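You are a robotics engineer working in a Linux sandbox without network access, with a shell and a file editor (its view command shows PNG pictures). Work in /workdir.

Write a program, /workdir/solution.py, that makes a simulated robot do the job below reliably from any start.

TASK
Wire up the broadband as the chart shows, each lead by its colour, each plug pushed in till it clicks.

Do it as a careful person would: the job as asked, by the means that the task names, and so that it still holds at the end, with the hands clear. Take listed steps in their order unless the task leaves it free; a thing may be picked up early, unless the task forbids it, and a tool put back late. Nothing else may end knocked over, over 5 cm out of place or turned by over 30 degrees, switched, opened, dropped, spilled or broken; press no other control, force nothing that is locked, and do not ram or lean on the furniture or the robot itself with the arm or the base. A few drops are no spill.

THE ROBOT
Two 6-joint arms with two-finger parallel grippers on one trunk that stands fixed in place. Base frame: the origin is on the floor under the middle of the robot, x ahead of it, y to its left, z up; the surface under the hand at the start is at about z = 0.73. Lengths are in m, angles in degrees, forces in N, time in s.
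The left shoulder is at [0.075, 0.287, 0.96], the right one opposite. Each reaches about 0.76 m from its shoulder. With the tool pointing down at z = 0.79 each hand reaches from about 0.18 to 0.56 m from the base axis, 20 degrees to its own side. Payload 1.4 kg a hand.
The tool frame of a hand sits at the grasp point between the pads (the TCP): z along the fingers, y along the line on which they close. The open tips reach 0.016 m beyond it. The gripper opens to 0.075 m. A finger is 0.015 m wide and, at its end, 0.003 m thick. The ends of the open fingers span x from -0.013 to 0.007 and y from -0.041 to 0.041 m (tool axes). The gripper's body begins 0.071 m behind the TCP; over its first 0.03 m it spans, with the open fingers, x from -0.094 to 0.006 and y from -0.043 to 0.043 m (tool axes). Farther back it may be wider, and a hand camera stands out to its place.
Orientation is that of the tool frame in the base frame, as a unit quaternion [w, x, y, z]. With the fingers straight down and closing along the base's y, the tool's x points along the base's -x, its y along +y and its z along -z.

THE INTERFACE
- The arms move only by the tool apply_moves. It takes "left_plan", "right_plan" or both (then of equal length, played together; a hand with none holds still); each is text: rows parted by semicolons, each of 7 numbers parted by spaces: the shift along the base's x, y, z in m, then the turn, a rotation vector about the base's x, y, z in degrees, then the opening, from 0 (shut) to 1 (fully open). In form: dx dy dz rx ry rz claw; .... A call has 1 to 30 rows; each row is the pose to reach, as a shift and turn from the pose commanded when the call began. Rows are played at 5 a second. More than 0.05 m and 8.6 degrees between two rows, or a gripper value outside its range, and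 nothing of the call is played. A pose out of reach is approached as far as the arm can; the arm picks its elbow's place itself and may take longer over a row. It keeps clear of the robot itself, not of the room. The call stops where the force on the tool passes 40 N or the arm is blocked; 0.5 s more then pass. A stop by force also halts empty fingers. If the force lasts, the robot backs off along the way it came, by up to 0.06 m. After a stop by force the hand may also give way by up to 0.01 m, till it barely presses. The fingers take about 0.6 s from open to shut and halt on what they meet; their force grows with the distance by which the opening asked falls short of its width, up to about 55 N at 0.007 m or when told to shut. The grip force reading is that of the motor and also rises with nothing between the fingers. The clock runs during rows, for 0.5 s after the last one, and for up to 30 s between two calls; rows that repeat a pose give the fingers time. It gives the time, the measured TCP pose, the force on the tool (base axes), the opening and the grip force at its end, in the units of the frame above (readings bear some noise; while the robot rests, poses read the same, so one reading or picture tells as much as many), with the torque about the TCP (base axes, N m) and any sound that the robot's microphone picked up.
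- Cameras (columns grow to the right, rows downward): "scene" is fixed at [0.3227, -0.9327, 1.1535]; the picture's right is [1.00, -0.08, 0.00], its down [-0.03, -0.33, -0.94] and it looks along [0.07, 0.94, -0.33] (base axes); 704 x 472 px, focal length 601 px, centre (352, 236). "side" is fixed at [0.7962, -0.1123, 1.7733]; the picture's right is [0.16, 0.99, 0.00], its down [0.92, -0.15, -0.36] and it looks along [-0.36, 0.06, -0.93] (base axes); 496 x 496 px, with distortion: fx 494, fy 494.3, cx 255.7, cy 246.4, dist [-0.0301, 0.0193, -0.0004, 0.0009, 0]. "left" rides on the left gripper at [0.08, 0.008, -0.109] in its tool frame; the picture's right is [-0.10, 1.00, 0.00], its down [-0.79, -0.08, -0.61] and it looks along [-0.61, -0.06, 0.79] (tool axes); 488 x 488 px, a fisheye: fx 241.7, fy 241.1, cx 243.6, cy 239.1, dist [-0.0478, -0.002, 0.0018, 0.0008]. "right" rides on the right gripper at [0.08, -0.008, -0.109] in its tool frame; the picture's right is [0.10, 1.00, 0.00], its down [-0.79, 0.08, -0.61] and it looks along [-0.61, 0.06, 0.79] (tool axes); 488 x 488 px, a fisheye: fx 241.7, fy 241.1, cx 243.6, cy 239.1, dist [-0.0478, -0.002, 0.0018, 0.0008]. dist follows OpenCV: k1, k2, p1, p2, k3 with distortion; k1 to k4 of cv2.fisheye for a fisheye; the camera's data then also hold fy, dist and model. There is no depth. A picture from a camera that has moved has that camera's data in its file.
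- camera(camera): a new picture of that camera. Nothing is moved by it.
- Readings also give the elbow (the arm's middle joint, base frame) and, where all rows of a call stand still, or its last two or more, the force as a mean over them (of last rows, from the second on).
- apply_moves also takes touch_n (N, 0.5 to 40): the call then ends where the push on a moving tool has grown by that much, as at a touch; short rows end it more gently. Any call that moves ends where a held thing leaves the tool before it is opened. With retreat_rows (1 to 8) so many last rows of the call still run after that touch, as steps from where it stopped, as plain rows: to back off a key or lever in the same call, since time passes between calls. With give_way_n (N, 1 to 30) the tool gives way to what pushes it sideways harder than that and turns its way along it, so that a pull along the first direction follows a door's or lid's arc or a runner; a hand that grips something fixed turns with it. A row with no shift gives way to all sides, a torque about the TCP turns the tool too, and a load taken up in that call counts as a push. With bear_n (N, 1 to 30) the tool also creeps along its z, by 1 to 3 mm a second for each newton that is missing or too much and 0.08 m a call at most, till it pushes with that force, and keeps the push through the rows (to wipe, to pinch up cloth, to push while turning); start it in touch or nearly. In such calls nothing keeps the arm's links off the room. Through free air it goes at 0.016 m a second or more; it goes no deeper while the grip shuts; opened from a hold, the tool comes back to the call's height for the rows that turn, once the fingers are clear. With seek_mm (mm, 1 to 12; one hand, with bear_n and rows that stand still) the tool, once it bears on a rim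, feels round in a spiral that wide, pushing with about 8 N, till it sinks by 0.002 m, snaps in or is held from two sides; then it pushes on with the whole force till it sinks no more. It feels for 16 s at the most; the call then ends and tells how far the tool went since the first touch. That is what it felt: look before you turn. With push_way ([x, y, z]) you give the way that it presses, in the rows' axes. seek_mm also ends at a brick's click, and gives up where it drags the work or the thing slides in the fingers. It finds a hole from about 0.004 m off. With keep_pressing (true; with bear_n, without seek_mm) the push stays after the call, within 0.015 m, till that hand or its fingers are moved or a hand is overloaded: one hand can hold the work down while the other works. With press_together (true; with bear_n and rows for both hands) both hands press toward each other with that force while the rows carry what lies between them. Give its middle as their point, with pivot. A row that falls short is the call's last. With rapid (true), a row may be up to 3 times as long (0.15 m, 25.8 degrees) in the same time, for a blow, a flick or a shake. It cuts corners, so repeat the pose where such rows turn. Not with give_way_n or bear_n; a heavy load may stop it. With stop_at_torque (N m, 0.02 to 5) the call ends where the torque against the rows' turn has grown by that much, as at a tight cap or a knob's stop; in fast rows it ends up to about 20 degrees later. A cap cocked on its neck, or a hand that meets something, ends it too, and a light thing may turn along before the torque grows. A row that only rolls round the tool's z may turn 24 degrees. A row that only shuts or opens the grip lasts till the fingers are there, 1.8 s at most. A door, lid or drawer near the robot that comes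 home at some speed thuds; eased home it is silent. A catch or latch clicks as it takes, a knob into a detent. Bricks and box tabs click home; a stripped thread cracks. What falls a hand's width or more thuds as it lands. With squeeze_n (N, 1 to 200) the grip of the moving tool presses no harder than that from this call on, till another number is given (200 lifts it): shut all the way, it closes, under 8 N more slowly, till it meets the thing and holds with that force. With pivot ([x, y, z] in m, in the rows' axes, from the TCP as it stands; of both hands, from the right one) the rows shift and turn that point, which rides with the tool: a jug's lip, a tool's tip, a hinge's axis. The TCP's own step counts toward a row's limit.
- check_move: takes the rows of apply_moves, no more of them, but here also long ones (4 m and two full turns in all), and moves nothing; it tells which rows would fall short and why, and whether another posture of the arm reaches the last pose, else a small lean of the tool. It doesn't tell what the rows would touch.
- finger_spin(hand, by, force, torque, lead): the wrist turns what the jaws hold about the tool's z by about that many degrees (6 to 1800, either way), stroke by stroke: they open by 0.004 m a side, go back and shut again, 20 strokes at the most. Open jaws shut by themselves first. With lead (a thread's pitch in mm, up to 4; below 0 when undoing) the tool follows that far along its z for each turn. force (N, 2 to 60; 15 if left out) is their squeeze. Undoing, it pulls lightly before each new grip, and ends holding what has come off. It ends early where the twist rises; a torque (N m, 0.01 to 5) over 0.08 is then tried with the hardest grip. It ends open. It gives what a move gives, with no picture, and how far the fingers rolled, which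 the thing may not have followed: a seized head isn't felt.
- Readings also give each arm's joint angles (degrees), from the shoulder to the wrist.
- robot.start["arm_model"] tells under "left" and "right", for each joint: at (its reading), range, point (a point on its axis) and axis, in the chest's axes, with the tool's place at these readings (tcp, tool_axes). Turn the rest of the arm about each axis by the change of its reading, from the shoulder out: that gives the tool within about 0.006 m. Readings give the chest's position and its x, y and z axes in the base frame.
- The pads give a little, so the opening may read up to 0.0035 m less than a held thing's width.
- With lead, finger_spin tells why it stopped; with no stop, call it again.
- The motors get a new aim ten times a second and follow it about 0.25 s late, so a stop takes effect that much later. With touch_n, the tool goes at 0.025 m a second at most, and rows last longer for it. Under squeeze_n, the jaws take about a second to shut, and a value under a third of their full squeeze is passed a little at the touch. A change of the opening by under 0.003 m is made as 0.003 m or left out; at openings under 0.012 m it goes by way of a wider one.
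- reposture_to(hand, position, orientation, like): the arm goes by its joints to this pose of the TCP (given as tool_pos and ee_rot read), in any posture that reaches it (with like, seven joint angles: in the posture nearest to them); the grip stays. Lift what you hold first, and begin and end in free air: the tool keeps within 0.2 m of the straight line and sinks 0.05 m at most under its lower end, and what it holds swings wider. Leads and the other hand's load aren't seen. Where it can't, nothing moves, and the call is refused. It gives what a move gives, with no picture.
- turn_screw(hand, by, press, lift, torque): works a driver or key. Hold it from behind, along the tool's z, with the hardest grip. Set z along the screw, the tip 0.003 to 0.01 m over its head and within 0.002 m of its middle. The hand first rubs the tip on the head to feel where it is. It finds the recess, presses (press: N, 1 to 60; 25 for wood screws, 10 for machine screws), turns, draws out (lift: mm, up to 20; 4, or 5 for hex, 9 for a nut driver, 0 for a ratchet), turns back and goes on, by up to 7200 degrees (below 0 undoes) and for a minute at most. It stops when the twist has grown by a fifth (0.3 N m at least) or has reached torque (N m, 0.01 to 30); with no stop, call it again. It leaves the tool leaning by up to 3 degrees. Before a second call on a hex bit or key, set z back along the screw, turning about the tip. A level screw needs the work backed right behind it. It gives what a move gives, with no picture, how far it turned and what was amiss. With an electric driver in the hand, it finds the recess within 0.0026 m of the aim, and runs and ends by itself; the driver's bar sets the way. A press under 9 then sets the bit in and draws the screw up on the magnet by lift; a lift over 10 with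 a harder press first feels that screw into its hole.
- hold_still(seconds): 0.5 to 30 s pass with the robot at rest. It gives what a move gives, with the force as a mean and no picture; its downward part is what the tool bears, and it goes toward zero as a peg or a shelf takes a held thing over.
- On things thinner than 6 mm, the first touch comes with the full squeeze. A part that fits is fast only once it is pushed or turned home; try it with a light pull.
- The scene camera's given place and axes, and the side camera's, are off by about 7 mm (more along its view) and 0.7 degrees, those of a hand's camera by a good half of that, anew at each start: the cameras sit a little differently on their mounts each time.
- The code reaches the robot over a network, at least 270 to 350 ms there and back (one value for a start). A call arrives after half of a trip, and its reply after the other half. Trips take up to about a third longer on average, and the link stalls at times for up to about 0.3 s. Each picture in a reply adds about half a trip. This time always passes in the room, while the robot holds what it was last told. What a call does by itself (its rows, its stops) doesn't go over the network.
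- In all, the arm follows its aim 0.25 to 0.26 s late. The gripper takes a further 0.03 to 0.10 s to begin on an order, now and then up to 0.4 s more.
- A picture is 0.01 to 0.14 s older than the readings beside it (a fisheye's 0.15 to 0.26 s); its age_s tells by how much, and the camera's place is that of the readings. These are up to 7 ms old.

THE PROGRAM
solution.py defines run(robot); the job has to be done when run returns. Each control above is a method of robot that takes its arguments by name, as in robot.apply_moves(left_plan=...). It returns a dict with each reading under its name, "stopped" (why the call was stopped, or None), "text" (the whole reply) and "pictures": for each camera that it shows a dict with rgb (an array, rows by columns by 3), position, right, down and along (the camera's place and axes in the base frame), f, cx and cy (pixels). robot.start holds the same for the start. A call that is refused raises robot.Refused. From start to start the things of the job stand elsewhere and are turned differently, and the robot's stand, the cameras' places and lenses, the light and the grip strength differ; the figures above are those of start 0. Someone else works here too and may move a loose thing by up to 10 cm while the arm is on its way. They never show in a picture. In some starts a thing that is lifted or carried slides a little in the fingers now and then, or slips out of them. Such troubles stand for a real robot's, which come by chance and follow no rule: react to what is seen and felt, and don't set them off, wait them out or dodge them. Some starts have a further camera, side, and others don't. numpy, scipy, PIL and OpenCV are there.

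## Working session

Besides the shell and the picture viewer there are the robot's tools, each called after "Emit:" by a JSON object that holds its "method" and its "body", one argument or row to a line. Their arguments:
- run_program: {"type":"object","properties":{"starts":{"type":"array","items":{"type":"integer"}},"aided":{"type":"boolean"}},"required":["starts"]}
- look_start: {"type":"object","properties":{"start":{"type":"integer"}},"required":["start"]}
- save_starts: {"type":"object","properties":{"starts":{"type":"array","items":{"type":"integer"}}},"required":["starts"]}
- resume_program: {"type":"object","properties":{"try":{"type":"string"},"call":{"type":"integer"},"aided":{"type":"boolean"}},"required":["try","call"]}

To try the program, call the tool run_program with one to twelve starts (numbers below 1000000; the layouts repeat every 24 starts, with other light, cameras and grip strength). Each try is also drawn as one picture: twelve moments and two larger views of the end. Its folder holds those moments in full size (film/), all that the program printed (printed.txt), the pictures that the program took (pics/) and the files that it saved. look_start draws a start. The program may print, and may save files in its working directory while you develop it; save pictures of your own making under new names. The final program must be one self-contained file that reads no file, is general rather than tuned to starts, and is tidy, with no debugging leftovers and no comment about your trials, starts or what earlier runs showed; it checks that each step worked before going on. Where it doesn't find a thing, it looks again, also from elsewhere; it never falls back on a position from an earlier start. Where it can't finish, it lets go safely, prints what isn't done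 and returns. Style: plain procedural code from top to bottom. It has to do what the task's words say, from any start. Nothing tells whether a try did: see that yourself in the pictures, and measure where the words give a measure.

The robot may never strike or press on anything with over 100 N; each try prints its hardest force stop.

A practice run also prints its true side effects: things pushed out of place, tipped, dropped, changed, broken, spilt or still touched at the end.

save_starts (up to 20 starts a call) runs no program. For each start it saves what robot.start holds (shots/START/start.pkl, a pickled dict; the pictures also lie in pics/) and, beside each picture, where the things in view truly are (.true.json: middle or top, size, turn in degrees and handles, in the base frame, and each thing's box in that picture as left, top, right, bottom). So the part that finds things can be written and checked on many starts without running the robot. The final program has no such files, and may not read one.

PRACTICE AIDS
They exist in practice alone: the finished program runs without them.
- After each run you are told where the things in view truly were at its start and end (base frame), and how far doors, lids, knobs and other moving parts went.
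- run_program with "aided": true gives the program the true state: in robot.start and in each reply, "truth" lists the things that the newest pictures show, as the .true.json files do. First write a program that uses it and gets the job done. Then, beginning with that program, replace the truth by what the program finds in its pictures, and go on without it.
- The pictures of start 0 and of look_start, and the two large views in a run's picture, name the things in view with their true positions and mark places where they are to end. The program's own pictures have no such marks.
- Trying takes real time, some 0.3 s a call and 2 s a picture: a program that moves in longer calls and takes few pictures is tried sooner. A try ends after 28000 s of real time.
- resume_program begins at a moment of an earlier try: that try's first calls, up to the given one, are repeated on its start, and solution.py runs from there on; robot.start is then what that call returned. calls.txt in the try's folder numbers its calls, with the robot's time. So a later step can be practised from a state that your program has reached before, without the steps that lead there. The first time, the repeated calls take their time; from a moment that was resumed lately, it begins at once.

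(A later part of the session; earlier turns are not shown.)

View /workdir/view/a.png

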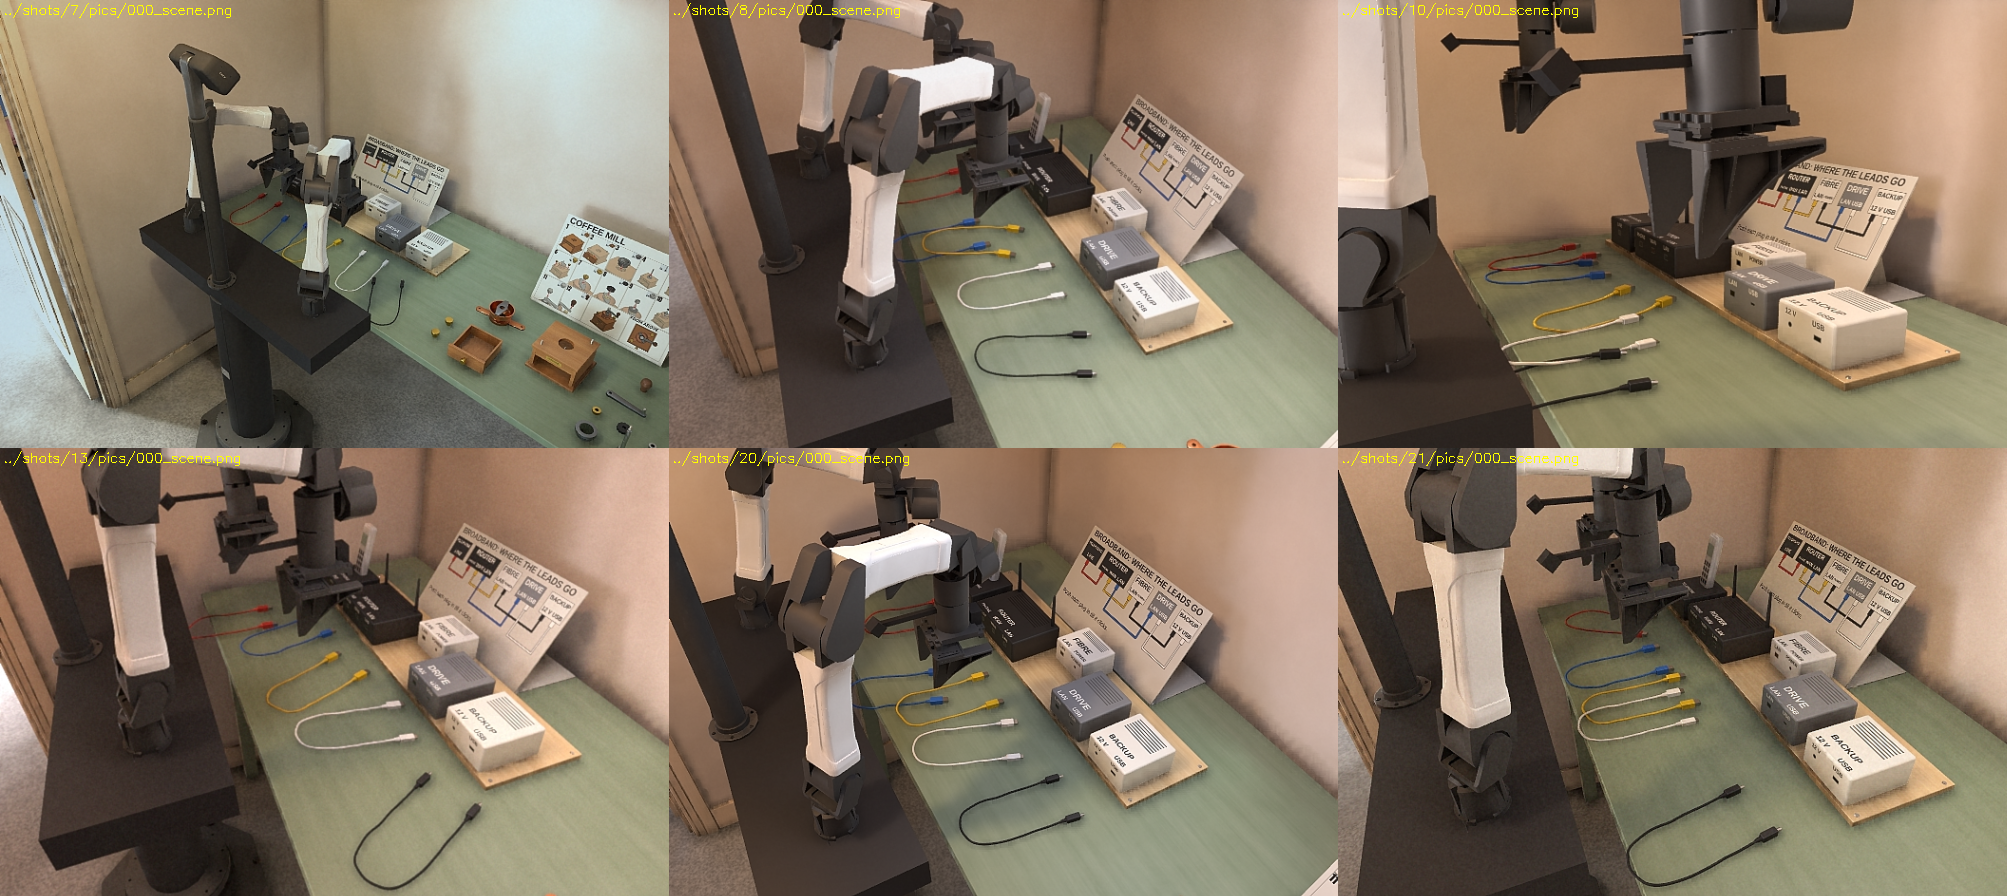

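Emit:
{"method": "run_program", "body": {
  "starts": [120,121,122,123,124,126,130,131,132,133,136,137],
  "aided": true
}}

```text
start 120: the program ran to its end; ended at 616 s after 381 calls; force stops 0; side effects: none; picture: runs/032_start120/film.png
truly, at the start (base frame, m): yellow lead middle [0.348, 0.034, 0.732]; yellow plug middle [0.487, 0.033, 0.736], turned -121.0 degrees; yellow plug middle [0.437, -0.049, 0.736], turned -122.0 degrees; blue lead middle [0.292, 0.138, 0.733]; blue plug middle [0.419, 0.171, 0.736], turned -97.0 degrees; blue plug middle [0.408, 0.076, 0.736], turned -97.0 degrees; black lead middle [0.261, -0.361, 0.732]; black plug middle [0.37, -0.289, 0.736], turned -78.0 degrees; black plug middle [0.389, -0.383, 0.736], turned -78.0 degrees; red lead middle [0.383, 0.193, 0.732]; red plug middle [0.503, 0.249, 0.736], turned -86.0 degrees; red plug middle [0.509, 0.153, 0.736], turned -86.0 degrees; white lead middle [0.333, -0.245, 0.732]; white plug middle [0.434, -0.168, 0.735], turned -70.0 degrees; white plug middle [0.465, -0.259, 0.734], turned -70.0 degrees; thumb nut middle [0.33, -0.6, 0.741], turned -90.0 degrees
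truly, at the end (base frame, m): yellow lead middle [0.512, -0.014, 0.756]; yellow plug middle [0.547, 0.115, 0.776], turned -89.0 degrees; yellow plug middle [0.649, -0.035, 0.776], turned -90.0 degrees; blue lead middle [0.455, -0.064, 0.753]; blue plug middle [0.547, 0.057, 0.776], turned -90.0 degrees; blue plug middle [0.547, -0.177, 0.776], turned -90.0 degrees; black lead middle [0.496, -0.199, 0.757]; black plug middle [0.648, -0.089, 0.776], turned -90.0 degrees; black plug middle [0.546, -0.322, 0.776], turned -90.0 degrees; red lead middle [0.428, 0.229, 0.752]; red plug middle [0.547, 0.29, 0.776], turned -90.0 degrees; red plug middle [0.547, 0.173, 0.776], turned -90.0 degrees; white lead middle [0.451, -0.295, 0.755]; white plug middle [0.546, -0.378, 0.776], turned -91.0 degrees; white plug middle [0.544, -0.233, 0.776], turned -90.0 degrees; thumb nut middle [0.33, -0.6, 0.741], turned -90.0 degrees

start 121: the program ran to its end; ended at 595 s after 374 calls; force stops 0; side effects: none; picture: runs/032_start121/film.png
truly, at the start (base frame, m): yellow lead middle [0.351, -0.116, 0.732]; yellow plug middle [0.423, -0.005, 0.736], turned -54.0 degrees; yellow plug middle [0.479, -0.083, 0.736], turned -54.0 degrees; blue lead middle [0.321, 0.086, 0.732]; blue plug middle [0.436, 0.151, 0.736], turned -82.0 degrees; blue plug middle [0.45, 0.056, 0.736], turned -82.0 degrees; black lead middle [0.337, -0.332, 0.733]; black plug middle [0.449, -0.27, 0.736], turned -85.0 degrees; black plug middle [0.466, -0.366, 0.736], turned -85.0 degrees; red lead middle [0.32, 0.262, 0.732]; red plug middle [0.449, 0.29, 0.736], turned -99.0 degrees; red plug middle [0.433, 0.195, 0.736], turned -99.0 degrees; white lead middle [0.361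, -0.282, 0.732]; white plug middle [0.482, -0.232, 0.735], turned -89.0 degrees; white plug middle [0.482, -0.328, 0.734], turned -89.0 degrees
truly, at the end (base frame, m): yellow lead middle [0.489, -0.035, 0.752]; yellow plug middle [0.547, 0.065, 0.776], turned -90.0 degrees; yellow plug middle [0.649, -0.085, 0.776], turned -90.0 degrees; blue lead middle [0.439, -0.109, 0.749]; blue plug middle [0.547, 0.007, 0.776], turned -89.0 degrees; blue plug middle [0.548, -0.227, 0.776], turned -90.0 degrees; black lead middle [0.496, -0.236, 0.758]; black plug middle [0.648, -0.139, 0.776], turned -90.0 degrees; black plug middle [0.546, -0.372, 0.776], turned -90.0 degrees; red lead middle [0.428, 0.179, 0.753]; red plug middle [0.547, 0.24, 0.776], turned -90.0 degrees; red plug middle [0.547, 0.123, 0.776], turned -90.0 degrees; white lead middle [0.462, -0.32, 0.754]; white plug middle [0.545, -0.427, 0.776], turned -91.0 degrees; white plug middle [0.544, -0.283, 0.776], turned -90.0 degrees; thumb nut middle [0.33, -0.65, 0.741], turned -90.0 degrees

start 122: the program ran to its end; ended at 670 s after 397 calls; force stops 2, the hardest at 40 N; side effects: none; picture: runs/032_start122/film.png
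truly, at the start (base frame, m): yellow lead middle [0.321, -0.099, 0.734]; yellow plug middle [0.416, -0.008, 0.736], turned -65.0 degrees; yellow plug middle [0.455, -0.095, 0.737], turned -73.0 degrees; blue lead middle [0.379, 0.059, 0.732]; blue plug middle [0.49, 0.084, 0.736], turned -84.0 degrees; blue plug middle [0.501, -0.011, 0.736], turned -84.0 degrees; black lead middle [0.367, -0.389, 0.732]; black plug middle [0.493, -0.355, 0.736], turned -96.0 degrees; black plug middle [0.483, -0.45, 0.736], turned -96.0 degrees; red lead middle [0.281, 0.242, 0.732]; red plug middle [0.397, 0.306, 0.736], turned -82.0 degrees; red plug middle [0.409, 0.211, 0.736], turned -82.0 degrees; white lead middle [0.342, -0.142, 0.732]; white plug middle [0.466, -0.183, 0.735], turned -129.0 degrees; white plug middle [0.402, -0.256, 0.734], turned -125.0 degrees
truly, at the end (base frame, m): yellow lead middle [0.495, -0.054, 0.758]; yellow plug middle [0.547, 0.065, 0.776], turned -90.0 degrees; yellow plug middle [0.649, -0.085, 0.776], turned -89.0 degrees; blue lead middle [0.455, -0.079, 0.753]; blue plug middle [0.547, 0.007, 0.776], turned -90.0 degrees; blue plug middle [0.547, -0.227, 0.776], turned -90.0 degrees; black lead middle [0.496, -0.244, 0.756]; black plug middle [0.648, -0.139, 0.776], turned -90.0 degrees; black plug middle [0.546, -0.372, 0.776], turned -90.0 degrees; red lead middle [0.428, 0.178, 0.753]; red plug middle [0.547, 0.24, 0.776], turned -90.0 degrees; red plug middle [0.547, 0.123, 0.776], turned -90.0 degrees; white lead middle [0.453, -0.337, 0.756]; white plug middle [0.545, -0.428, 0.776], turned -90.0 degrees; white plug middle [0.544, -0.283, 0.776], turned -90.0 degrees; thumb nut middle [0.33, -0.65, 0.741], turned -90.0 degrees

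start 123: the program ran to its end; ended at 592 s after 353 calls; force stops 0; side effects: none; picture: runs/032_start123/film.png
truly, at the start (base frame, m): yellow lead middle [0.317, -0.009, 0.732]; yellow plug middle [0.449, -0.02, 0.736], turned -116.0 degrees; yellow plug middle [0.407, -0.106, 0.736], turned -116.0 degrees; blue lead middle [0.307, 0.147, 0.732]; blue plug middle [0.43, 0.194, 0.736], turned -90.0 degrees; blue plug middle [0.43, 0.098, 0.736], turned -90.0 degrees; black lead middle [0.29, -0.252, 0.732]; black plug middle [0.404, -0.188, 0.736], turned -82.0 degrees; black plug middle [0.416, -0.283, 0.736], turned -82.0 degrees; red lead middle [0.376, 0.365, 0.732]; red plug middle [0.501, 0.41, 0.736], turned -91.0 degrees; red plug middle [0.498, 0.314, 0.736], turned -92.0 degrees; white lead middle [0.372, -0.153, 0.733]; white plug middle [0.508, -0.147, 0.735], turned -117.0 degrees; white plug middle [0.464, -0.233, 0.734], turned -117.0 degrees
truly, at the end (base frame, m): yellow lead middle [0.488, 0.017, 0.753]; yellow plug middle [0.547, 0.115, 0.776], turned -90.0 degrees; yellow plug middle [0.649, -0.035, 0.776], turned -90.0 degrees; blue lead middle [0.458, -0.025, 0.752]; blue plug middle [0.547, 0.057, 0.776], turned -90.0 degrees; blue plug middle [0.547, -0.176, 0.776], turned -91.0 degrees; black lead middle [0.495, -0.197, 0.758]; black plug middle [0.648, -0.089, 0.776], turned -90.0 degrees; black plug middle [0.546, -0.322, 0.776], turned -90.0 degrees; red lead middle [0.427, 0.229, 0.752]; red plug middle [0.547, 0.29, 0.776], turned -90.0 degrees; red plug middle [0.547, 0.173, 0.776], turned -90.0 degrees; white lead middle [0.452, -0.293, 0.756]; white plug middle [0.546, -0.378, 0.776],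 turned -90.0 degrees; white plug middle [0.544, -0.233, 0.776], turned -90.0 degrees; thumb nut middle [0.33, -0.6, 0.741], turned -90.0 degrees

start 124: the program ran to its end; ended at 502 s after 325 calls; force stops 0; side effects: none; picture: runs/032_start124/film.png
truly, at the start (base frame, m): yellow lead middle [0.378, -0.071, 0.734]; yellow plug middle [0.493, -0.012, 0.736], turned -85.0 degrees; yellow plug middle [0.501, -0.108, 0.736], turned -85.0 degrees; blue lead middle [0.274, -0.026, 0.732]; blue plug middle [0.378, 0.057, 0.736], turned -73.0 degrees; blue plug middle [0.406, -0.035, 0.736], turned -73.0 degrees; black lead middle [0.354, -0.369, 0.732]; black plug middle [0.468, -0.307, 0.736], turned -83.0 degrees; black plug middle [0.48, -0.402, 0.736], turned -83.0 degrees; red lead middle [0.306, 0.229, 0.732]; red plug middle [0.435, 0.257, 0.736], turned -99.0 degrees; red plug middle [0.42, 0.162, 0.736], turned -99.0 degrees; white lead middle [0.314, -0.154, 0.732]; white plug middle [0.435, -0.107, 0.735], turned -91.0 degrees; white plug middle [0.433, -0.203, 0.734], turned -91.0 degrees
truly, at the end (base frame, m): yellow lead middle [0.489, 0.012, 0.756]; yellow plug middle [0.547, 0.115, 0.776], turned -90.0 degrees; yellow plug middle [0.649, -0.035, 0.776], turned -89.0 degrees; blue lead middle [0.439, -0.057, 0.75]; blue plug middle [0.547, 0.057, 0.776], turned -90.0 degrees; blue plug middle [0.547, -0.177, 0.775], turned -90.0 degrees; black lead middle [0.497, -0.187, 0.753]; black plug middle [0.648, -0.089, 0.776], turned -90.0 degrees; black plug middle [0.546, -0.322, 0.776], turned -90.0 degrees; red lead middle [0.427, 0.229, 0.753]; red plug middle [0.547, 0.29, 0.776], turned -90.0 degrees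; red plug middle [0.547, 0.173, 0.776], turned -90.0 degrees; white lead middle [0.448, -0.299, 0.754]; white plug middle [0.545, -0.378, 0.776], turned -90.0 degrees; white plug middle [0.544, -0.233, 0.775], turned -90.0 degrees; thumb nut middle [0.33, -0.6, 0.741], turned -90.0 degrees

start 126: the program ran to its end; ended at 603 s after 359 calls; force stops 0; side effects: none; picture: runs/032_start126/film.png
truly, at the start (base frame, m): yellow lead middle [0.335, -0.032, 0.732]; yellow plug middle [0.452, 0.03, 0.736], turned -83.0 degrees; yellow plug middle [0.463, -0.065, 0.736], turned -83.0 degrees; blue lead middle [0.352, 0.162, 0.732]; blue plug middle [0.48, 0.194, 0.736], turned -97.0 degrees; blue plug middle [0.468, 0.099, 0.736], turned -97.0 degrees; black lead middle [0.29, -0.355, 0.733]; black plug middle [0.411, -0.291, 0.736], turned -81.0 degrees; black plug middle [0.409, -0.393, 0.736], turned -85.0 degrees; red lead middle [0.372, 0.345, 0.732]; red plug middle [0.503, 0.33, 0.736], turned -118.0 degrees; red plug middle [0.458, 0.245, 0.736], turned -118.0 degrees; white lead middle [0.37, -0.266, 0.732]; white plug middle [0.479, -0.19, 0.735], turned -77.0 degrees; white plug middle [0.495, -0.285, 0.734], turned -74.0 degrees
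truly, at the end (base frame, m): yellow lead middle [0.488, 0.015, 0.752]; yellow plug middle [0.547, 0.115, 0.776], turned -90.0 degrees; yellow plug middle [0.649, -0.035, 0.776], turned -90.0 degrees; blue lead middle [0.439, -0.059, 0.752]; blue plug middle [0.547, 0.057, 0.776], turned -90.0 degrees; blue plug middle [0.547, -0.177, 0.776], turned -90.0 degrees; black lead middle [0.496, -0.191, 0.752]; black plug middle [0.648, -0.089, 0.776], turned -90.0 degrees; black plug middle [0.546, -0.322, 0.776], turned -90.0 degrees; red lead middle [0.428, 0.228, 0.753]; red plug middle [0.547, 0.29, 0.776], turned -90.0 degrees; red plug middle [0.547, 0.173, 0.776], turned -90.0 degrees; white lead middle [0.451, -0.287, 0.754]; white plug middle [0.545, -0.378, 0.776], turned -91.0 degrees; white plug middle [0.544, -0.233, 0.776], turned -90.0 degrees; thumb nut middle [0.33, -0.6, 0.741], turned -90.0 degrees

start 130: the program ran to its end; ended at 1334 s after 557 calls; force stops 49, the hardest at 40 N; side effects: none; picture: runs/032_start130/film.png
truly, at the start (base frame, m): yellow lead middle [0.362, 0.042, 0.732]; yellow plug middle [0.459, 0.124, 0.736], turned -66.0 degrees; yellow plug middle [0.498, 0.036, 0.736], turned -66.0 degrees; blue lead middle [0.335, 0.304, 0.733]; blue plug middle [0.458, 0.323, 0.737], turned -107.0 degrees; blue plug middle [0.45, 0.229, 0.736], turned -104.0 degrees; black lead middle [0.221, -0.156, 0.727]; black plug middle [0.34, -0.121, 0.737], turned -103.0 degrees; black plug middle [0.34, -0.219, 0.736], turned -97.0 degrees; red lead middle [0.354, 0.397, 0.733]; red plug middle [0.467, 0.465, 0.736], turned -79.0 degrees; red plug middle [0.483, 0.372, 0.736], turned -82.0 degrees; white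 lead middle [0.286, -0.061, 0.733]; white plug middle [0.414, -0.009, 0.735], turned -84.0 degrees; white plug middle [0.398, -0.107, 0.734], turned -87.0 degrees; thumb nut middle [0.33, -0.5, 0.741], turned -90.0 degrees
truly, at the end (base frame, m): yellow lead middle [0.492, 0.118, 0.749]; yellow plug middle [0.547, 0.215, 0.776], turned -90.0 degrees; yellow plug middle [0.649, 0.065, 0.776], turned -90.0 degrees; blue lead middle [0.441, 0.042, 0.747]; blue plug middle [0.547, 0.157, 0.776], turned -90.0 degrees; blue plug middle [0.547, -0.076, 0.776], turned -91.0 degrees; black lead middle [0.493, -0.097, 0.762]; black plug middle [0.647, 0.01, 0.776], turned -86.0 degrees; black plug middle [0.546, -0.222, 0.776], turned -90.0 degrees; red lead middle [0.473, 0.257, 0.756]; red plug middle [0.547, 0.389, 0.776], turned -88.0 degrees; red plug middle [0.547, 0.273, 0.776], turned -88.0 degrees; white lead middle [0.451, -0.191, 0.756]; white plug middle [0.545, -0.277, 0.776], turned -91.0 degrees; white plug middle [0.544, -0.133, 0.776], turned -89.0 degrees; wiring chart middle [0.846, 0.082, 0.837], turned -91.0 degrees

start 131: the program ran to its end; ended at 635 s after 379 calls; force stops 0; side effects: none; picture: runs/032_start131/film.png
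truly, at the start (base frame, m): yellow lead middle [0.358, -0.002, 0.732]; yellow plug middle [0.488, 0.022, 0.736], turned -101.0 degrees; yellow plug middle [0.47, -0.072, 0.736], turned -101.0 degrees; blue lead middle [0.348, 0.16, 0.732]; blue plug middle [0.475, 0.194, 0.736], turned -96.0 degrees; blue plug middle [0.465, 0.098, 0.736], turned -96.0 degrees; black lead middle [0.393, -0.421, 0.732]; black plug middle [0.504, -0.352, 0.736], turned -80.0 degrees; black plug middle [0.52, -0.447, 0.736], turned -80.0 degrees; red lead middle [0.321, 0.374, 0.732]; red plug middle [0.453, 0.372, 0.736], turned -112.0 degrees; red plug middle [0.417, 0.283, 0.736], turned -112.0 degrees; white lead middle [0.295, -0.146, 0.732]; white plug middle [0.424, -0.13, 0.735], turned -104.0 degrees; white plug middle [0.399, -0.222, 0.734], turned -104.0 degrees
truly, at the end (base frame, m): yellow lead middle [0.489, 0.011, 0.756]; yellow plug middle [0.547, 0.115, 0.776], turned -90.0 degrees; yellow plug middle [0.649, -0.035, 0.776], turned -90.0 degrees; blue lead middle [0.439, -0.062, 0.751]; blue plug middle [0.547, 0.057, 0.776], turned -90.0 degrees; blue plug middle [0.547, -0.177, 0.776], turned -90.0 degrees; black lead middle [0.497, -0.188, 0.753]; black plug middle [0.648, -0.089, 0.776], turned -90.0 degrees; black plug middle [0.546, -0.322, 0.776], turned -90.0 degrees; red lead middle [0.427, 0.229, 0.753]; red plug middle [0.547, 0.29, 0.776], turned -90.0 degrees; red plug middle [0.547, 0.173, 0.776], turned -90.0 degrees; white lead middle [0.447, -0.3, 0.754]; white plug middle [0.545, -0.378, 0.776], turned -90.0 degrees; white plug middle [0.544, -0.233, 0.776], turned -90.0 degrees; thumb nut middle [0.33, -0.6, 0.741], turned -90.0 degrees

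start 132: the program ran to its end; ended at 541 s after 339 calls; force stops 0; side effects: none; picture: runs/032_start132/film.png
truly, at the start (base frame, m): yellow lead middle [0.372, -0.096, 0.733]; yellow plug middle [0.493, -0.052, 0.736], turned -91.0 degrees; yellow plug middle [0.492, -0.148, 0.736], turned -91.0 degrees; blue lead middle [0.3, 0.038, 0.732]; blue plug middle [0.431, 0.023, 0.736], turned -118.0 degrees; blue plug middle [0.386, -0.062, 0.736], turned -118.0 degrees; black lead middle [0.296, -0.362, 0.732]; black plug middle [0.423, -0.365, 0.736], turned -109.0 degrees; black plug middle [0.391, -0.455, 0.736], turned -116.0 degrees; red lead middle [0.329, 0.271, 0.732]; red plug middle [0.459, 0.252, 0.736], turned -120.0 degrees; red plug middle [0.412, 0.169, 0.736], turned -120.0 degrees; white lead middle [0.316, -0.246, 0.732]; white plug middle [0.443, -0.226, 0.735], turned -98.0 degrees; white plug middle [0.424, -0.319, 0.734], turned -107.0 degrees
truly, at the end (base frame, m): yellow lead middle [0.488, -0.036, 0.757]; yellow plug middle [0.547, 0.065, 0.776], turned -90.0 degrees; yellow plug middle [0.649, -0.085, 0.776], turned -90.0 degrees; blue lead middle [0.439, -0.106, 0.751]; blue plug middle [0.547, 0.007, 0.776], turned -90.0 degrees; blue plug middle [0.547, -0.227, 0.776], turned -90.0 degrees; black lead middle [0.495, -0.24, 0.756]; black plug middle [0.648, -0.139, 0.776], turned -90.0 degrees; black plug middle [0.546, -0.372, 0.776], turned -90.0 degrees; red lead middle [0.428, 0.178, 0.752]; red plug middle [0.547, 0.24, 0.776], turned -90.0 degrees; red plug middle [0.547, 0.123, 0.776], turned -90.0 degrees; white lead middle [0.454, -0.333, 0.755]; white plug middle [0.545, -0.428, 0.776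], turned -90.0 degrees; white plug middle [0.544, -0.283, 0.776], turned -90.0 degrees; thumb nut middle [0.33, -0.65, 0.741], turned -90.0 degrees

start 133: the program ran to its end; ended at 559 s after 340 calls; force stops 0; side effects: none; picture: runs/032_start133/film.png
truly, at the start (base frame, m): yellow lead middle [0.36, -0.113, 0.732]; yellow plug middle [0.459, -0.026, 0.736], turned -70.0 degrees; yellow plug middle [0.492, -0.116, 0.736], turned -70.0 degrees; blue lead middle [0.355, 0.102, 0.732]; blue plug middle [0.467, 0.172, 0.736], turned -79.0 degrees; blue plug middle [0.485, 0.078, 0.736], turned -79.0 degrees; black lead middle [0.381, -0.524, 0.732]; black plug middle [0.47, -0.429, 0.736], turned -65.0 degrees; black plug middle [0.511, -0.516, 0.736], turned -65.0 degrees; red lead middle [0.244, 0.228, 0.731]; red plug middle [0.371, 0.261, 0.736], turned -97.0 degrees; red plug middle [0.36, 0.171, 0.736], turned -94.0 degrees; white lead middle [0.385, -0.254, 0.732]; white plug middle [0.513, -0.232, 0.735], turned -102.0 degrees; white plug middle [0.492, -0.326, 0.734], turned -102.0 degrees
truly, at the end (base frame, m): yellow lead middle [0.489, -0.04, 0.758]; yellow plug middle [0.547, 0.065, 0.776], turned -90.0 degrees; yellow plug middle [0.649, -0.085, 0.776], turned -90.0 degrees; blue lead middle [0.44, -0.121, 0.752]; blue plug middle [0.547, 0.006, 0.776], turned -88.0 degrees; blue plug middle [0.547, -0.227, 0.776], turned -90.0 degrees; black lead middle [0.496, -0.24, 0.755]; black plug middle [0.648, -0.139, 0.776], turned -90.0 degrees; black plug middle [0.546, -0.372, 0.776], turned -90.0 degrees; red lead middle [0.428, 0.179, 0.752]; red plug middle [0.547, 0.24, 0.776], turned -90.0 degrees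; red plug middle [0.547, 0.123, 0.776], turned -90.0 degrees; white lead middle [0.453, -0.333, 0.754]; white plug middle [0.546, -0.428, 0.776], turned -91.0 degrees; white plug middle [0.544, -0.283, 0.775], turned -89.0 degrees; thumb nut middle [0.33, -0.65, 0.741], turned -90.0 degrees

start 136: the program ran to its end; ended at 548 s after 353 calls; force stops 1, the hardest at 40 N; side effects: none; picture: runs/032_start136/film.png
truly, at the start (base frame, m): yellow lead middle [0.323, 0.105, 0.733]; yellow plug middle [0.453, 0.096, 0.736], turned -114.0 degrees; yellow plug middle [0.414, 0.008, 0.736], turned -114.0 degrees; blue lead middle [0.308, 0.183, 0.733]; blue plug middle [0.438, 0.157, 0.736], turned -121.0 degrees; blue plug middle [0.385, 0.076, 0.736], turned -123.0 degrees; black lead middle [0.324, -0.184, 0.732]; black plug middle [0.444, -0.132, 0.736], turned -88.0 degrees; black plug middle [0.447, -0.228, 0.736], turned -88.0 degrees; red lead middle [0.318, 0.264, 0.733]; red plug middle [0.429, 0.336, 0.736], turned -78.0 degrees; red plug middle [0.448, 0.241, 0.737], turned -80.0 degrees; white lead middle [0.287, -0.127, 0.733]; white plug middle [0.404, -0.072, 0.735], turned -86.0 degrees; white plug middle [0.41, -0.167, 0.734], turned -87.0 degrees
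truly, at the end (base frame, m): yellow lead middle [0.439, 0.113, 0.752]; yellow plug middle [0.497, 0.215, 0.776], turned -90.0 degrees; yellow plug middle [0.599, 0.065, 0.776], turned -90.0 degrees; blue lead middle [0.409, 0.078, 0.758]; blue plug middle [0.497, 0.157, 0.776], turned -90.0 degrees; blue plug middle [0.497, -0.077, 0.776], turned -90.0 degrees; black lead middle [0.446, -0.097, 0.755]; black plug middle [0.598, 0.011, 0.776], turned -90.0 degrees; black plug middle [0.496, -0.222, 0.776], turned -90.0 degrees; red lead middle [0.404, 0.276, 0.755]; red plug middle [0.497, 0.39, 0.776], turned -89.0 degrees; red plug middle [0.497, 0.273, 0.776], turned -90.0 degrees; white lead middle [0.402, -0.194, 0.755]; white plug middle [0.495, -0.277, 0.776], turned -91.0 degrees; white plug middle [0.494, -0.133, 0.776], turned -90.0 degrees; thumb nut middle [0.35, -0.5, 0.741], turned -90.0 degrees

start 137: the program ran to its end; ended at 533 s after 338 calls; force stops 0; side effects: none; picture: runs/032_start137/film.png
truly, at the start (base frame, m): yellow lead middle [0.271, -0.043, 0.732]; yellow plug middle [0.4, -0.015, 0.736], turned -99.0 degrees; yellow plug middle [0.385, -0.11, 0.736], turned -99.0 degrees; blue lead middle [0.289, 0.073, 0.733]; blue plug middle [0.405, 0.135, 0.736], turned -84.0 degrees; blue plug middle [0.417, 0.04, 0.736], turned -83.0 degrees; black lead middle [0.284, -0.355, 0.732]; black plug middle [0.414, -0.355, 0.736], turned -112.0 degrees; black plug middle [0.378, -0.445, 0.736], turned -112.0 degrees; red lead middle [0.292, 0.164, 0.732]; red plug middle [0.436, 0.174, 0.736], turned -106.0 degrees; red plug middle [0.38, 0.084, 0.736], turned -98.0 degrees; white lead middle [0.264, -0.157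, 0.732]; white plug middle [0.394, -0.158, 0.735], turned -112.0 degrees; white plug middle [0.357, -0.246, 0.734], turned -112.0 degrees
truly, at the end (base frame, m): yellow lead middle [0.441, -0.043, 0.75]; yellow plug middle [0.497, 0.065, 0.775], turned -90.0 degrees; yellow plug middle [0.599, -0.085, 0.776], turned -90.0 degrees; blue lead middle [0.389, -0.11, 0.752]; blue plug middle [0.497, 0.007, 0.776], turned -90.0 degrees; blue plug middle [0.497, -0.227, 0.776], turned -90.0 degrees; black lead middle [0.447, -0.236, 0.751]; black plug middle [0.598, -0.139, 0.776], turned -90.0 degrees; black plug middle [0.496, -0.372, 0.776], turned -90.0 degrees; red lead middle [0.379, 0.175, 0.751]; red plug middle [0.497, 0.24, 0.776], turned -90.0 degrees; red plug middle [0.497, 0.123, 0.776], turned -89.0 degrees; white lead middle [0.397, -0.354, 0.754]; white plug middle [0.495, -0.428, 0.776], turned -90.0 degrees; white plug middle [0.494, -0.283, 0.775], turned -90.0 degrees; thumb nut middle [0.35, -0.65, 0.741], turned -90.0 degrees
```

```bash
cd /workdir; dev/rep.sh 032 | cut -c1-330; grep -H "pop\|thud" runs/032_*/log.txt | cut -c1-260; cat runs/032_start130/printed.txt
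```

```text
== 032_start120 [381 616s] END
[32 42s] survey
@57 whi/DRI #19r [ -91 -228 ] 20 g11.8/p36 P-[10.6 -1.4 0.3] 22 went [ 8.9 -1.3 2.1] n (-7.8 1.2 -1.0) tilt 0 STOP(press) P+ -> home
@212 blu/ROU #63l [-125 194 ] 76 S g13.8/p14 -> shifted
@230 blu/ROU #65l [-120 150 ] 74 S g2.2/p28 -> shifted
@246 blu/ROU #68r [-172 65 ] 77 g14.1/p36 P-[14.3 0.1 -0.7] 22 went [11.7 0.3 -1.7] n (-3.1 0.0 1.1) tilt 2 P+ -> home
@273 red/ROU #75l [-135 -21 ] -45 HOOK S g2.9/p14 -> shifted
@313 red/TEL #84l [-62 276 ] 9 g14.1/p36 P+ g14.1/p36 P-[1.5 0. 0. ] 22 went [0.1 0.9 0.5] n (10.9 0.0 -0.1) tilt -2 -> home
plain: 7
== 032_start121 [374 595s] END
[32 42s] survey
@80 bla/BAC #26r [ -94 -286 ] 8 S g0.0/p0 off[1.4, 0.83, 11.66] -> not gripped
@164 red/ROU #49l [-128 276 ] -9 g14.0/p36 P-[13.1 1.4 -3.4] 22 went [11.8 2.3 -3.7] n (-2.1 0.0 3.4) tilt -1 STOP(press) P+ -> home
    [274 431s] GUESS ('BACKUP', '12 V') [  14. -337.] -7
@269 bla/BAC #78r [ 14 -337 ] -7 UNSEEN S g2.6/p14 -> shifted
    [288 455s] GUESS ('BACKUP', '12 V') [ -48. -322.] -51
@286 bla/BAC #80r [ -48 -322 ] -51 UNSEEN S g2.0/p28 off[-1.7, -1.18, 3.71] -> shifted
@300 bla/BAC #82r [ -81 -251 ] -74 S g11.1/p14 -> shifted
plain: 9
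== 032_start122 [397 670s] END
[32 43s] survey
@32 yel/FIB #12r [-108 -16 ] 18 g14.1/p36 P-[16.1 1.1 0.5] 22 went [10.1 1.5 1.5] n (-3.1 -1.7 -0.9) tilt 2 STOP(press) P-[0 0 0] 28 went [ 1.7 -0.3 0.9] STOP(press) P-[0 0 0] 28 went [0.2 0.2 0.4] STOP(press) P-[0 0 0] 28 went [ 0.1 0. -0.1] STOP(press) P-[0 0 0] 28 went [ 0.5 -0.1 0. ] P-[-11.9 0. 0. ] -18 went [-10. -4.3 -2. 
@134 whi/DRI #37r [-155 -178 ] -35 g12.2/p36 P-[9.7 0.8 0.3] 22 went [ 6.2 -1. -1.3] n (-6.8 -0.8 0.0) tilt 0 STOP(press) P-[0 0 0] 28 went [-0.8 -0. 0.7] P+ -> home
@170 whi/BAC #48r [ -94 -103 ] -38 S g10.6/p14 off[6.02, 1.19, 3.97] -> shifted
@185 whi/BAC #50r [ -99 -127 ] -12 S g14.8/p14 -> shifted
@272 yel/ROU #73r [-146 69 ] 78 S g13.7/p14 -> shifted
@286 yel/ROU #75l [-140 97 ] 51 g14.1/p36 P-[14.7 1.5 -2.8] 22 went [ 4.1 1.6 -3.5] n (-3.0 -1.0 3.0) tilt 0 STOP(press) P+ -> home
plain: 7
== 032_start123 [353 592s] END
[32 45s] survey
@130 blu/DRI #40r [-133 128 ] -1 g14.0/p36 P-[15.2 -0.3 0.1] 22 went [ 3.3 -1.6 -8.9] n (-4.0 0.2 -1.0) tilt 0 STOP(press) P-[0 0 0] 28 went [-1. 1.4 1.1] P+ -> home
@273 red/TEL #79l [-57 435 ] 36 g14.1/p36 P+ g14.1/p36 P-[1.5 0. 0. ] 22 went [0.2 0.2 0.1] n (10.9 0.0 0.4) tilt -1 -> home
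plain: 8
== 032_start124 [325 502s] END
[32 41s] survey
@127 whi/DRI #39r [-124 -173 ] 0 g11.8/p36 P-[ 7.6 -0.6 0.6] 22 went [ 6.4 -1.3 0.6] n (-4.8 0.2 -1.0) tilt 0 STOP(press) P+ -> home
@155 yel/FIB #46r [-60 -77 ] -8 g14.1/p42 P+ g14.1/p42 P-[2. 0. 0.] 22 went [ 0.3 -0.3 -0.1] n (10.9 0.3 -0.1) tilt -2 -> home
plain: 8
== 032_start126 [359 602s] END
[32 45s] survey
    [113 185s] HOME? #33 USB [0.8 2.7] true-est nose [-0.25  0.    0.41
@80 whi/BAC #26r [ -79 -159 ] 6 g15.0/p36 P+ g15.0/p37 P-[0. 0. 0.] 22 went [ 0.7 -0. 0.1] -> home
@219 yel/ROU #62l [-112 60 ] 7 S g2.5/p14 -> shifted
@285 red/TEL #78l [-55 355 ] 15 g14.0/p36 P-[15.3 0.8 0.2] 22 went [ 2.5 2.1 -6.7] n (-3.0 0.0 -1.0) tilt 0 STOP(press) P-[0 0 0] 28 went [-0.1 -1.3 1.3] P+ -> home
plain: 8
== 032_start130 [557 1330s] END
[32 44s] survey
@32 bla/BAC #12r [-220 -288 ] -8 S g11.0/p14 -> shifted
@46 bla/BAC #14r [-191 -286 ] -8 g11.0/p36 P-[12.5 -0.5 0.2] 22 went [12.2 -1.4 0.4] n (-5.3 0.0 0.0) tilt 0 STOP(press) P+ -> home
    [181 300s] GUESS ('FIBRE', 'POWER') [ -35. -210.] 31
@179 bla/FIB #50r [ -56 -227 ] 14 S g0.0/p14 -> not gripped
    [219 369s] HOME? #58 LAN [2.8 6.2] true-est nose [-1.27  0.2  -0.12
@192 blu/DRI #52l [-111 159 ] -14 g14.2/p39 P-[13.5 1. -1.4] 22 went [ 8.8 1. -2.1] n (-3.1 0.2 2.3) tilt -3 P+ g14.2/p39 P-[2.8 0. 0. ] 22 went [ 0.5 -0.5 -0.1] n (9.9 0.2 -0.1) tilt -2 -> home
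@228 blu/ROU #61l [-79 212 ] 49 -> put off/lost
@256 blu/ROU #69l [-78 212 ] 49 S g14.2/p28 -> shifted
@270 blu/ROU #71l [-47 197 ] 32 S g2.2/p14 -> shifted
@284 blu/ROU #73l [-81 68 ] 8 -> put off/lost
@286 red/ROU #74l [-55 120 ] 47 S g5.3/p14 -> shifted
    [315 534s] HOME? #78 PHONE [4.8 1. ] true-est nose [-24.6  -65.45 -40
[321 544s] NOT HOME ('ROUTER', 'PHONE')
@300 red/ROU #76l [-40 94 ] 27 g14.2/p36 STOP(rise) g0.0/p36 -> lost
[330 557s] survey
@356 blu/ROU #91l [-36 180 ] 21 ERR[-15.29  13.98  47.72] S g2.2/p14 -> shifted
@373 blu/ROU #94l [-87 128 ] 86 ERR[ 0.58 10.72 21.45] HOOK g14.4/p30 HELD#96 s2.6 fit[-0.0, -0.8, 0.0] true[-14.8, 1.8, 4.0] HELD#100 s4.5 fit[0.0, 0.2, -0.0] true[-15.1, 2.0, 4.0] HELD#104 s6.7 fit[-2.1, -0.8, -4.0] true[-14.9, 1.5, 3.0] P-[15.1 1.3 1. ] 22 went [14.1 0.6 1.9] n (-16.3 0.0 5.6) tilt 8 STOP(press) P-[0 0 0] 28 
@430 blu/ROU #108l [-76 134 ] 75 HOOK S g2.4/p14 -> shifted
@444 blu/ROU #110l [-77 38 ] 59 g14.2/p36 HELD#112 s7.5 fit[-0.2, -0.7, 7.0] true[-2.0, -2.1, 8.0] P+ -> home
    [497 855s] HOME? #123 POWER [-3.  2.] true-est nose [-1.02  0.46 -0.42
@468 bla/FIB #117r [ -49 -237 ] 15 g11.0/p51 HELD#119 s7.1 fit[1.0, 1.2, 2.0] true[-0.7, -1.5, 6.0] P-[11.7 1.1 0.6] 22 went [12.5 5.1 -0.1] n (-4.4 -1.7 -0.4) tilt 6 P+ STOP(let_go) STOP(rise) STOP(look_from) STOP(set_astride) STOP(set_astride) STOP(set_astride) STOP(set_grip) g28.3/p52 off[-21.84, -4.01, -31.75] STOP(set_grip)
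    [508 939s] HOME? #124 USB [0.  0.2] true-est nose [-0.25 -0.41  0.
    [519 1038s] HOME? #125 12 V [0.  0.1] true-est nose [-0.    0.    0.42
    [530 1116s] HOME? #126 USB [1.2 2.7] true-est nose [-0.5   0.59  0.
    [541 1180s] HOME? #127 POWER [0.8 2.5] true-est nose [-1.03  0.56  0.
plain: 6
== 032_start131 [379 635s] END
    [32 43s] GUESS ('FIBRE', 'POWER') [-130.  231.] -12
[32 43s] survey
    [35 52s] GUESS ('FIBRE', 'POWER') [-62. 128.] -19
    [37 57s] GUESS ('FIBRE', 'POWER') None
@32 bla/FIB #13l [none] 0 UNSEEN -> lost
[46 72s] survey
@99 whi/DRI #32r [-159 -193 ] -15 g12.1/p36 P-[ 9.4 -0.6 0.8] 22 went [6.8 0.3 1.4] n (-4.8 0.2 -1.0) tilt 0 STOP(press) P+ -> home
@207 whi/BAC #60r [-126 -100 ] 19 S g4.8/p14 -> shifted
@221 whi/BAC #62r [-163 -87 ] 44 g15.0/p36 W P-[12.5 -0.5 0.3] 22 went [10.9 -0.2 0.9] n (-7.0 0.0 -1.0) tilt 0 STOP(press) P+ -> home
    [304 512s] GUESS ('ROUTER', 'LAN') [-82. 140.] 49
@302 blu/ROU #83l [-82 140 ] 49 UNSEEN S g2.4/p14 -> shifted
plain: 8
== 032_start132 [339 541s] END
[32 42s] survey
@133 whi/DRI #40r [-133 -239 ] -17 g12.0/p36 P-[10.4 -1. 1.6] 22 went [ 7.6 -0.6 2.2] n (-5.8 0.2 -2.0) tilt 0 STOP(press) P+ -> home
@213 bla/BAC #62r [-154 -348 ] -90 ERR[ 0.   -3.87  0.  ] g11.0/p36 W P+ -> home
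@242 whi/BAC #69r [-113 -145 ] -9 S g14.6/p14 -> shifted
plain: 8
== 032_start133 [340 558s] END
[32 44s] survey
@236 yel/ROU #68l [-102 56 ] 22 S g3.1/p14 -> shifted
plain: 10
== 032_start136 [353 548s] END
[32 43s] survey
@32 whi/DRI #12r [ -98 -238 ] 3 g12.1/p36 P-[9.5 0.3 0.1] 22 went [10.8 0.6 0.2] n (-6.8 -0.8 0.0) tilt 0 STOP(press) P+ -> home
@84 bla/BAC #26r [ -62 -298 ] 3 g10.9/p36 STOP(press) P+ -> home
@209 bla/FIB #61r [ -63 -203 ] -4 S g5.5/p40 -> shifted
@249 blu/DRI #69r [-126 7 ] -33 -> put off/lost
@279 blu/DRI #77l [-110 9 ] -32 ERR[-0.39 -3.93 -0.5 ] S g2.0/p0 -> shifted
plain: 8
== 032_start137 [338 533s] END
[32 42s] survey
@262 blu/ROU #75r [-145 184 ] 82 S g18.7/p0 -> shifted
plain: 10
```

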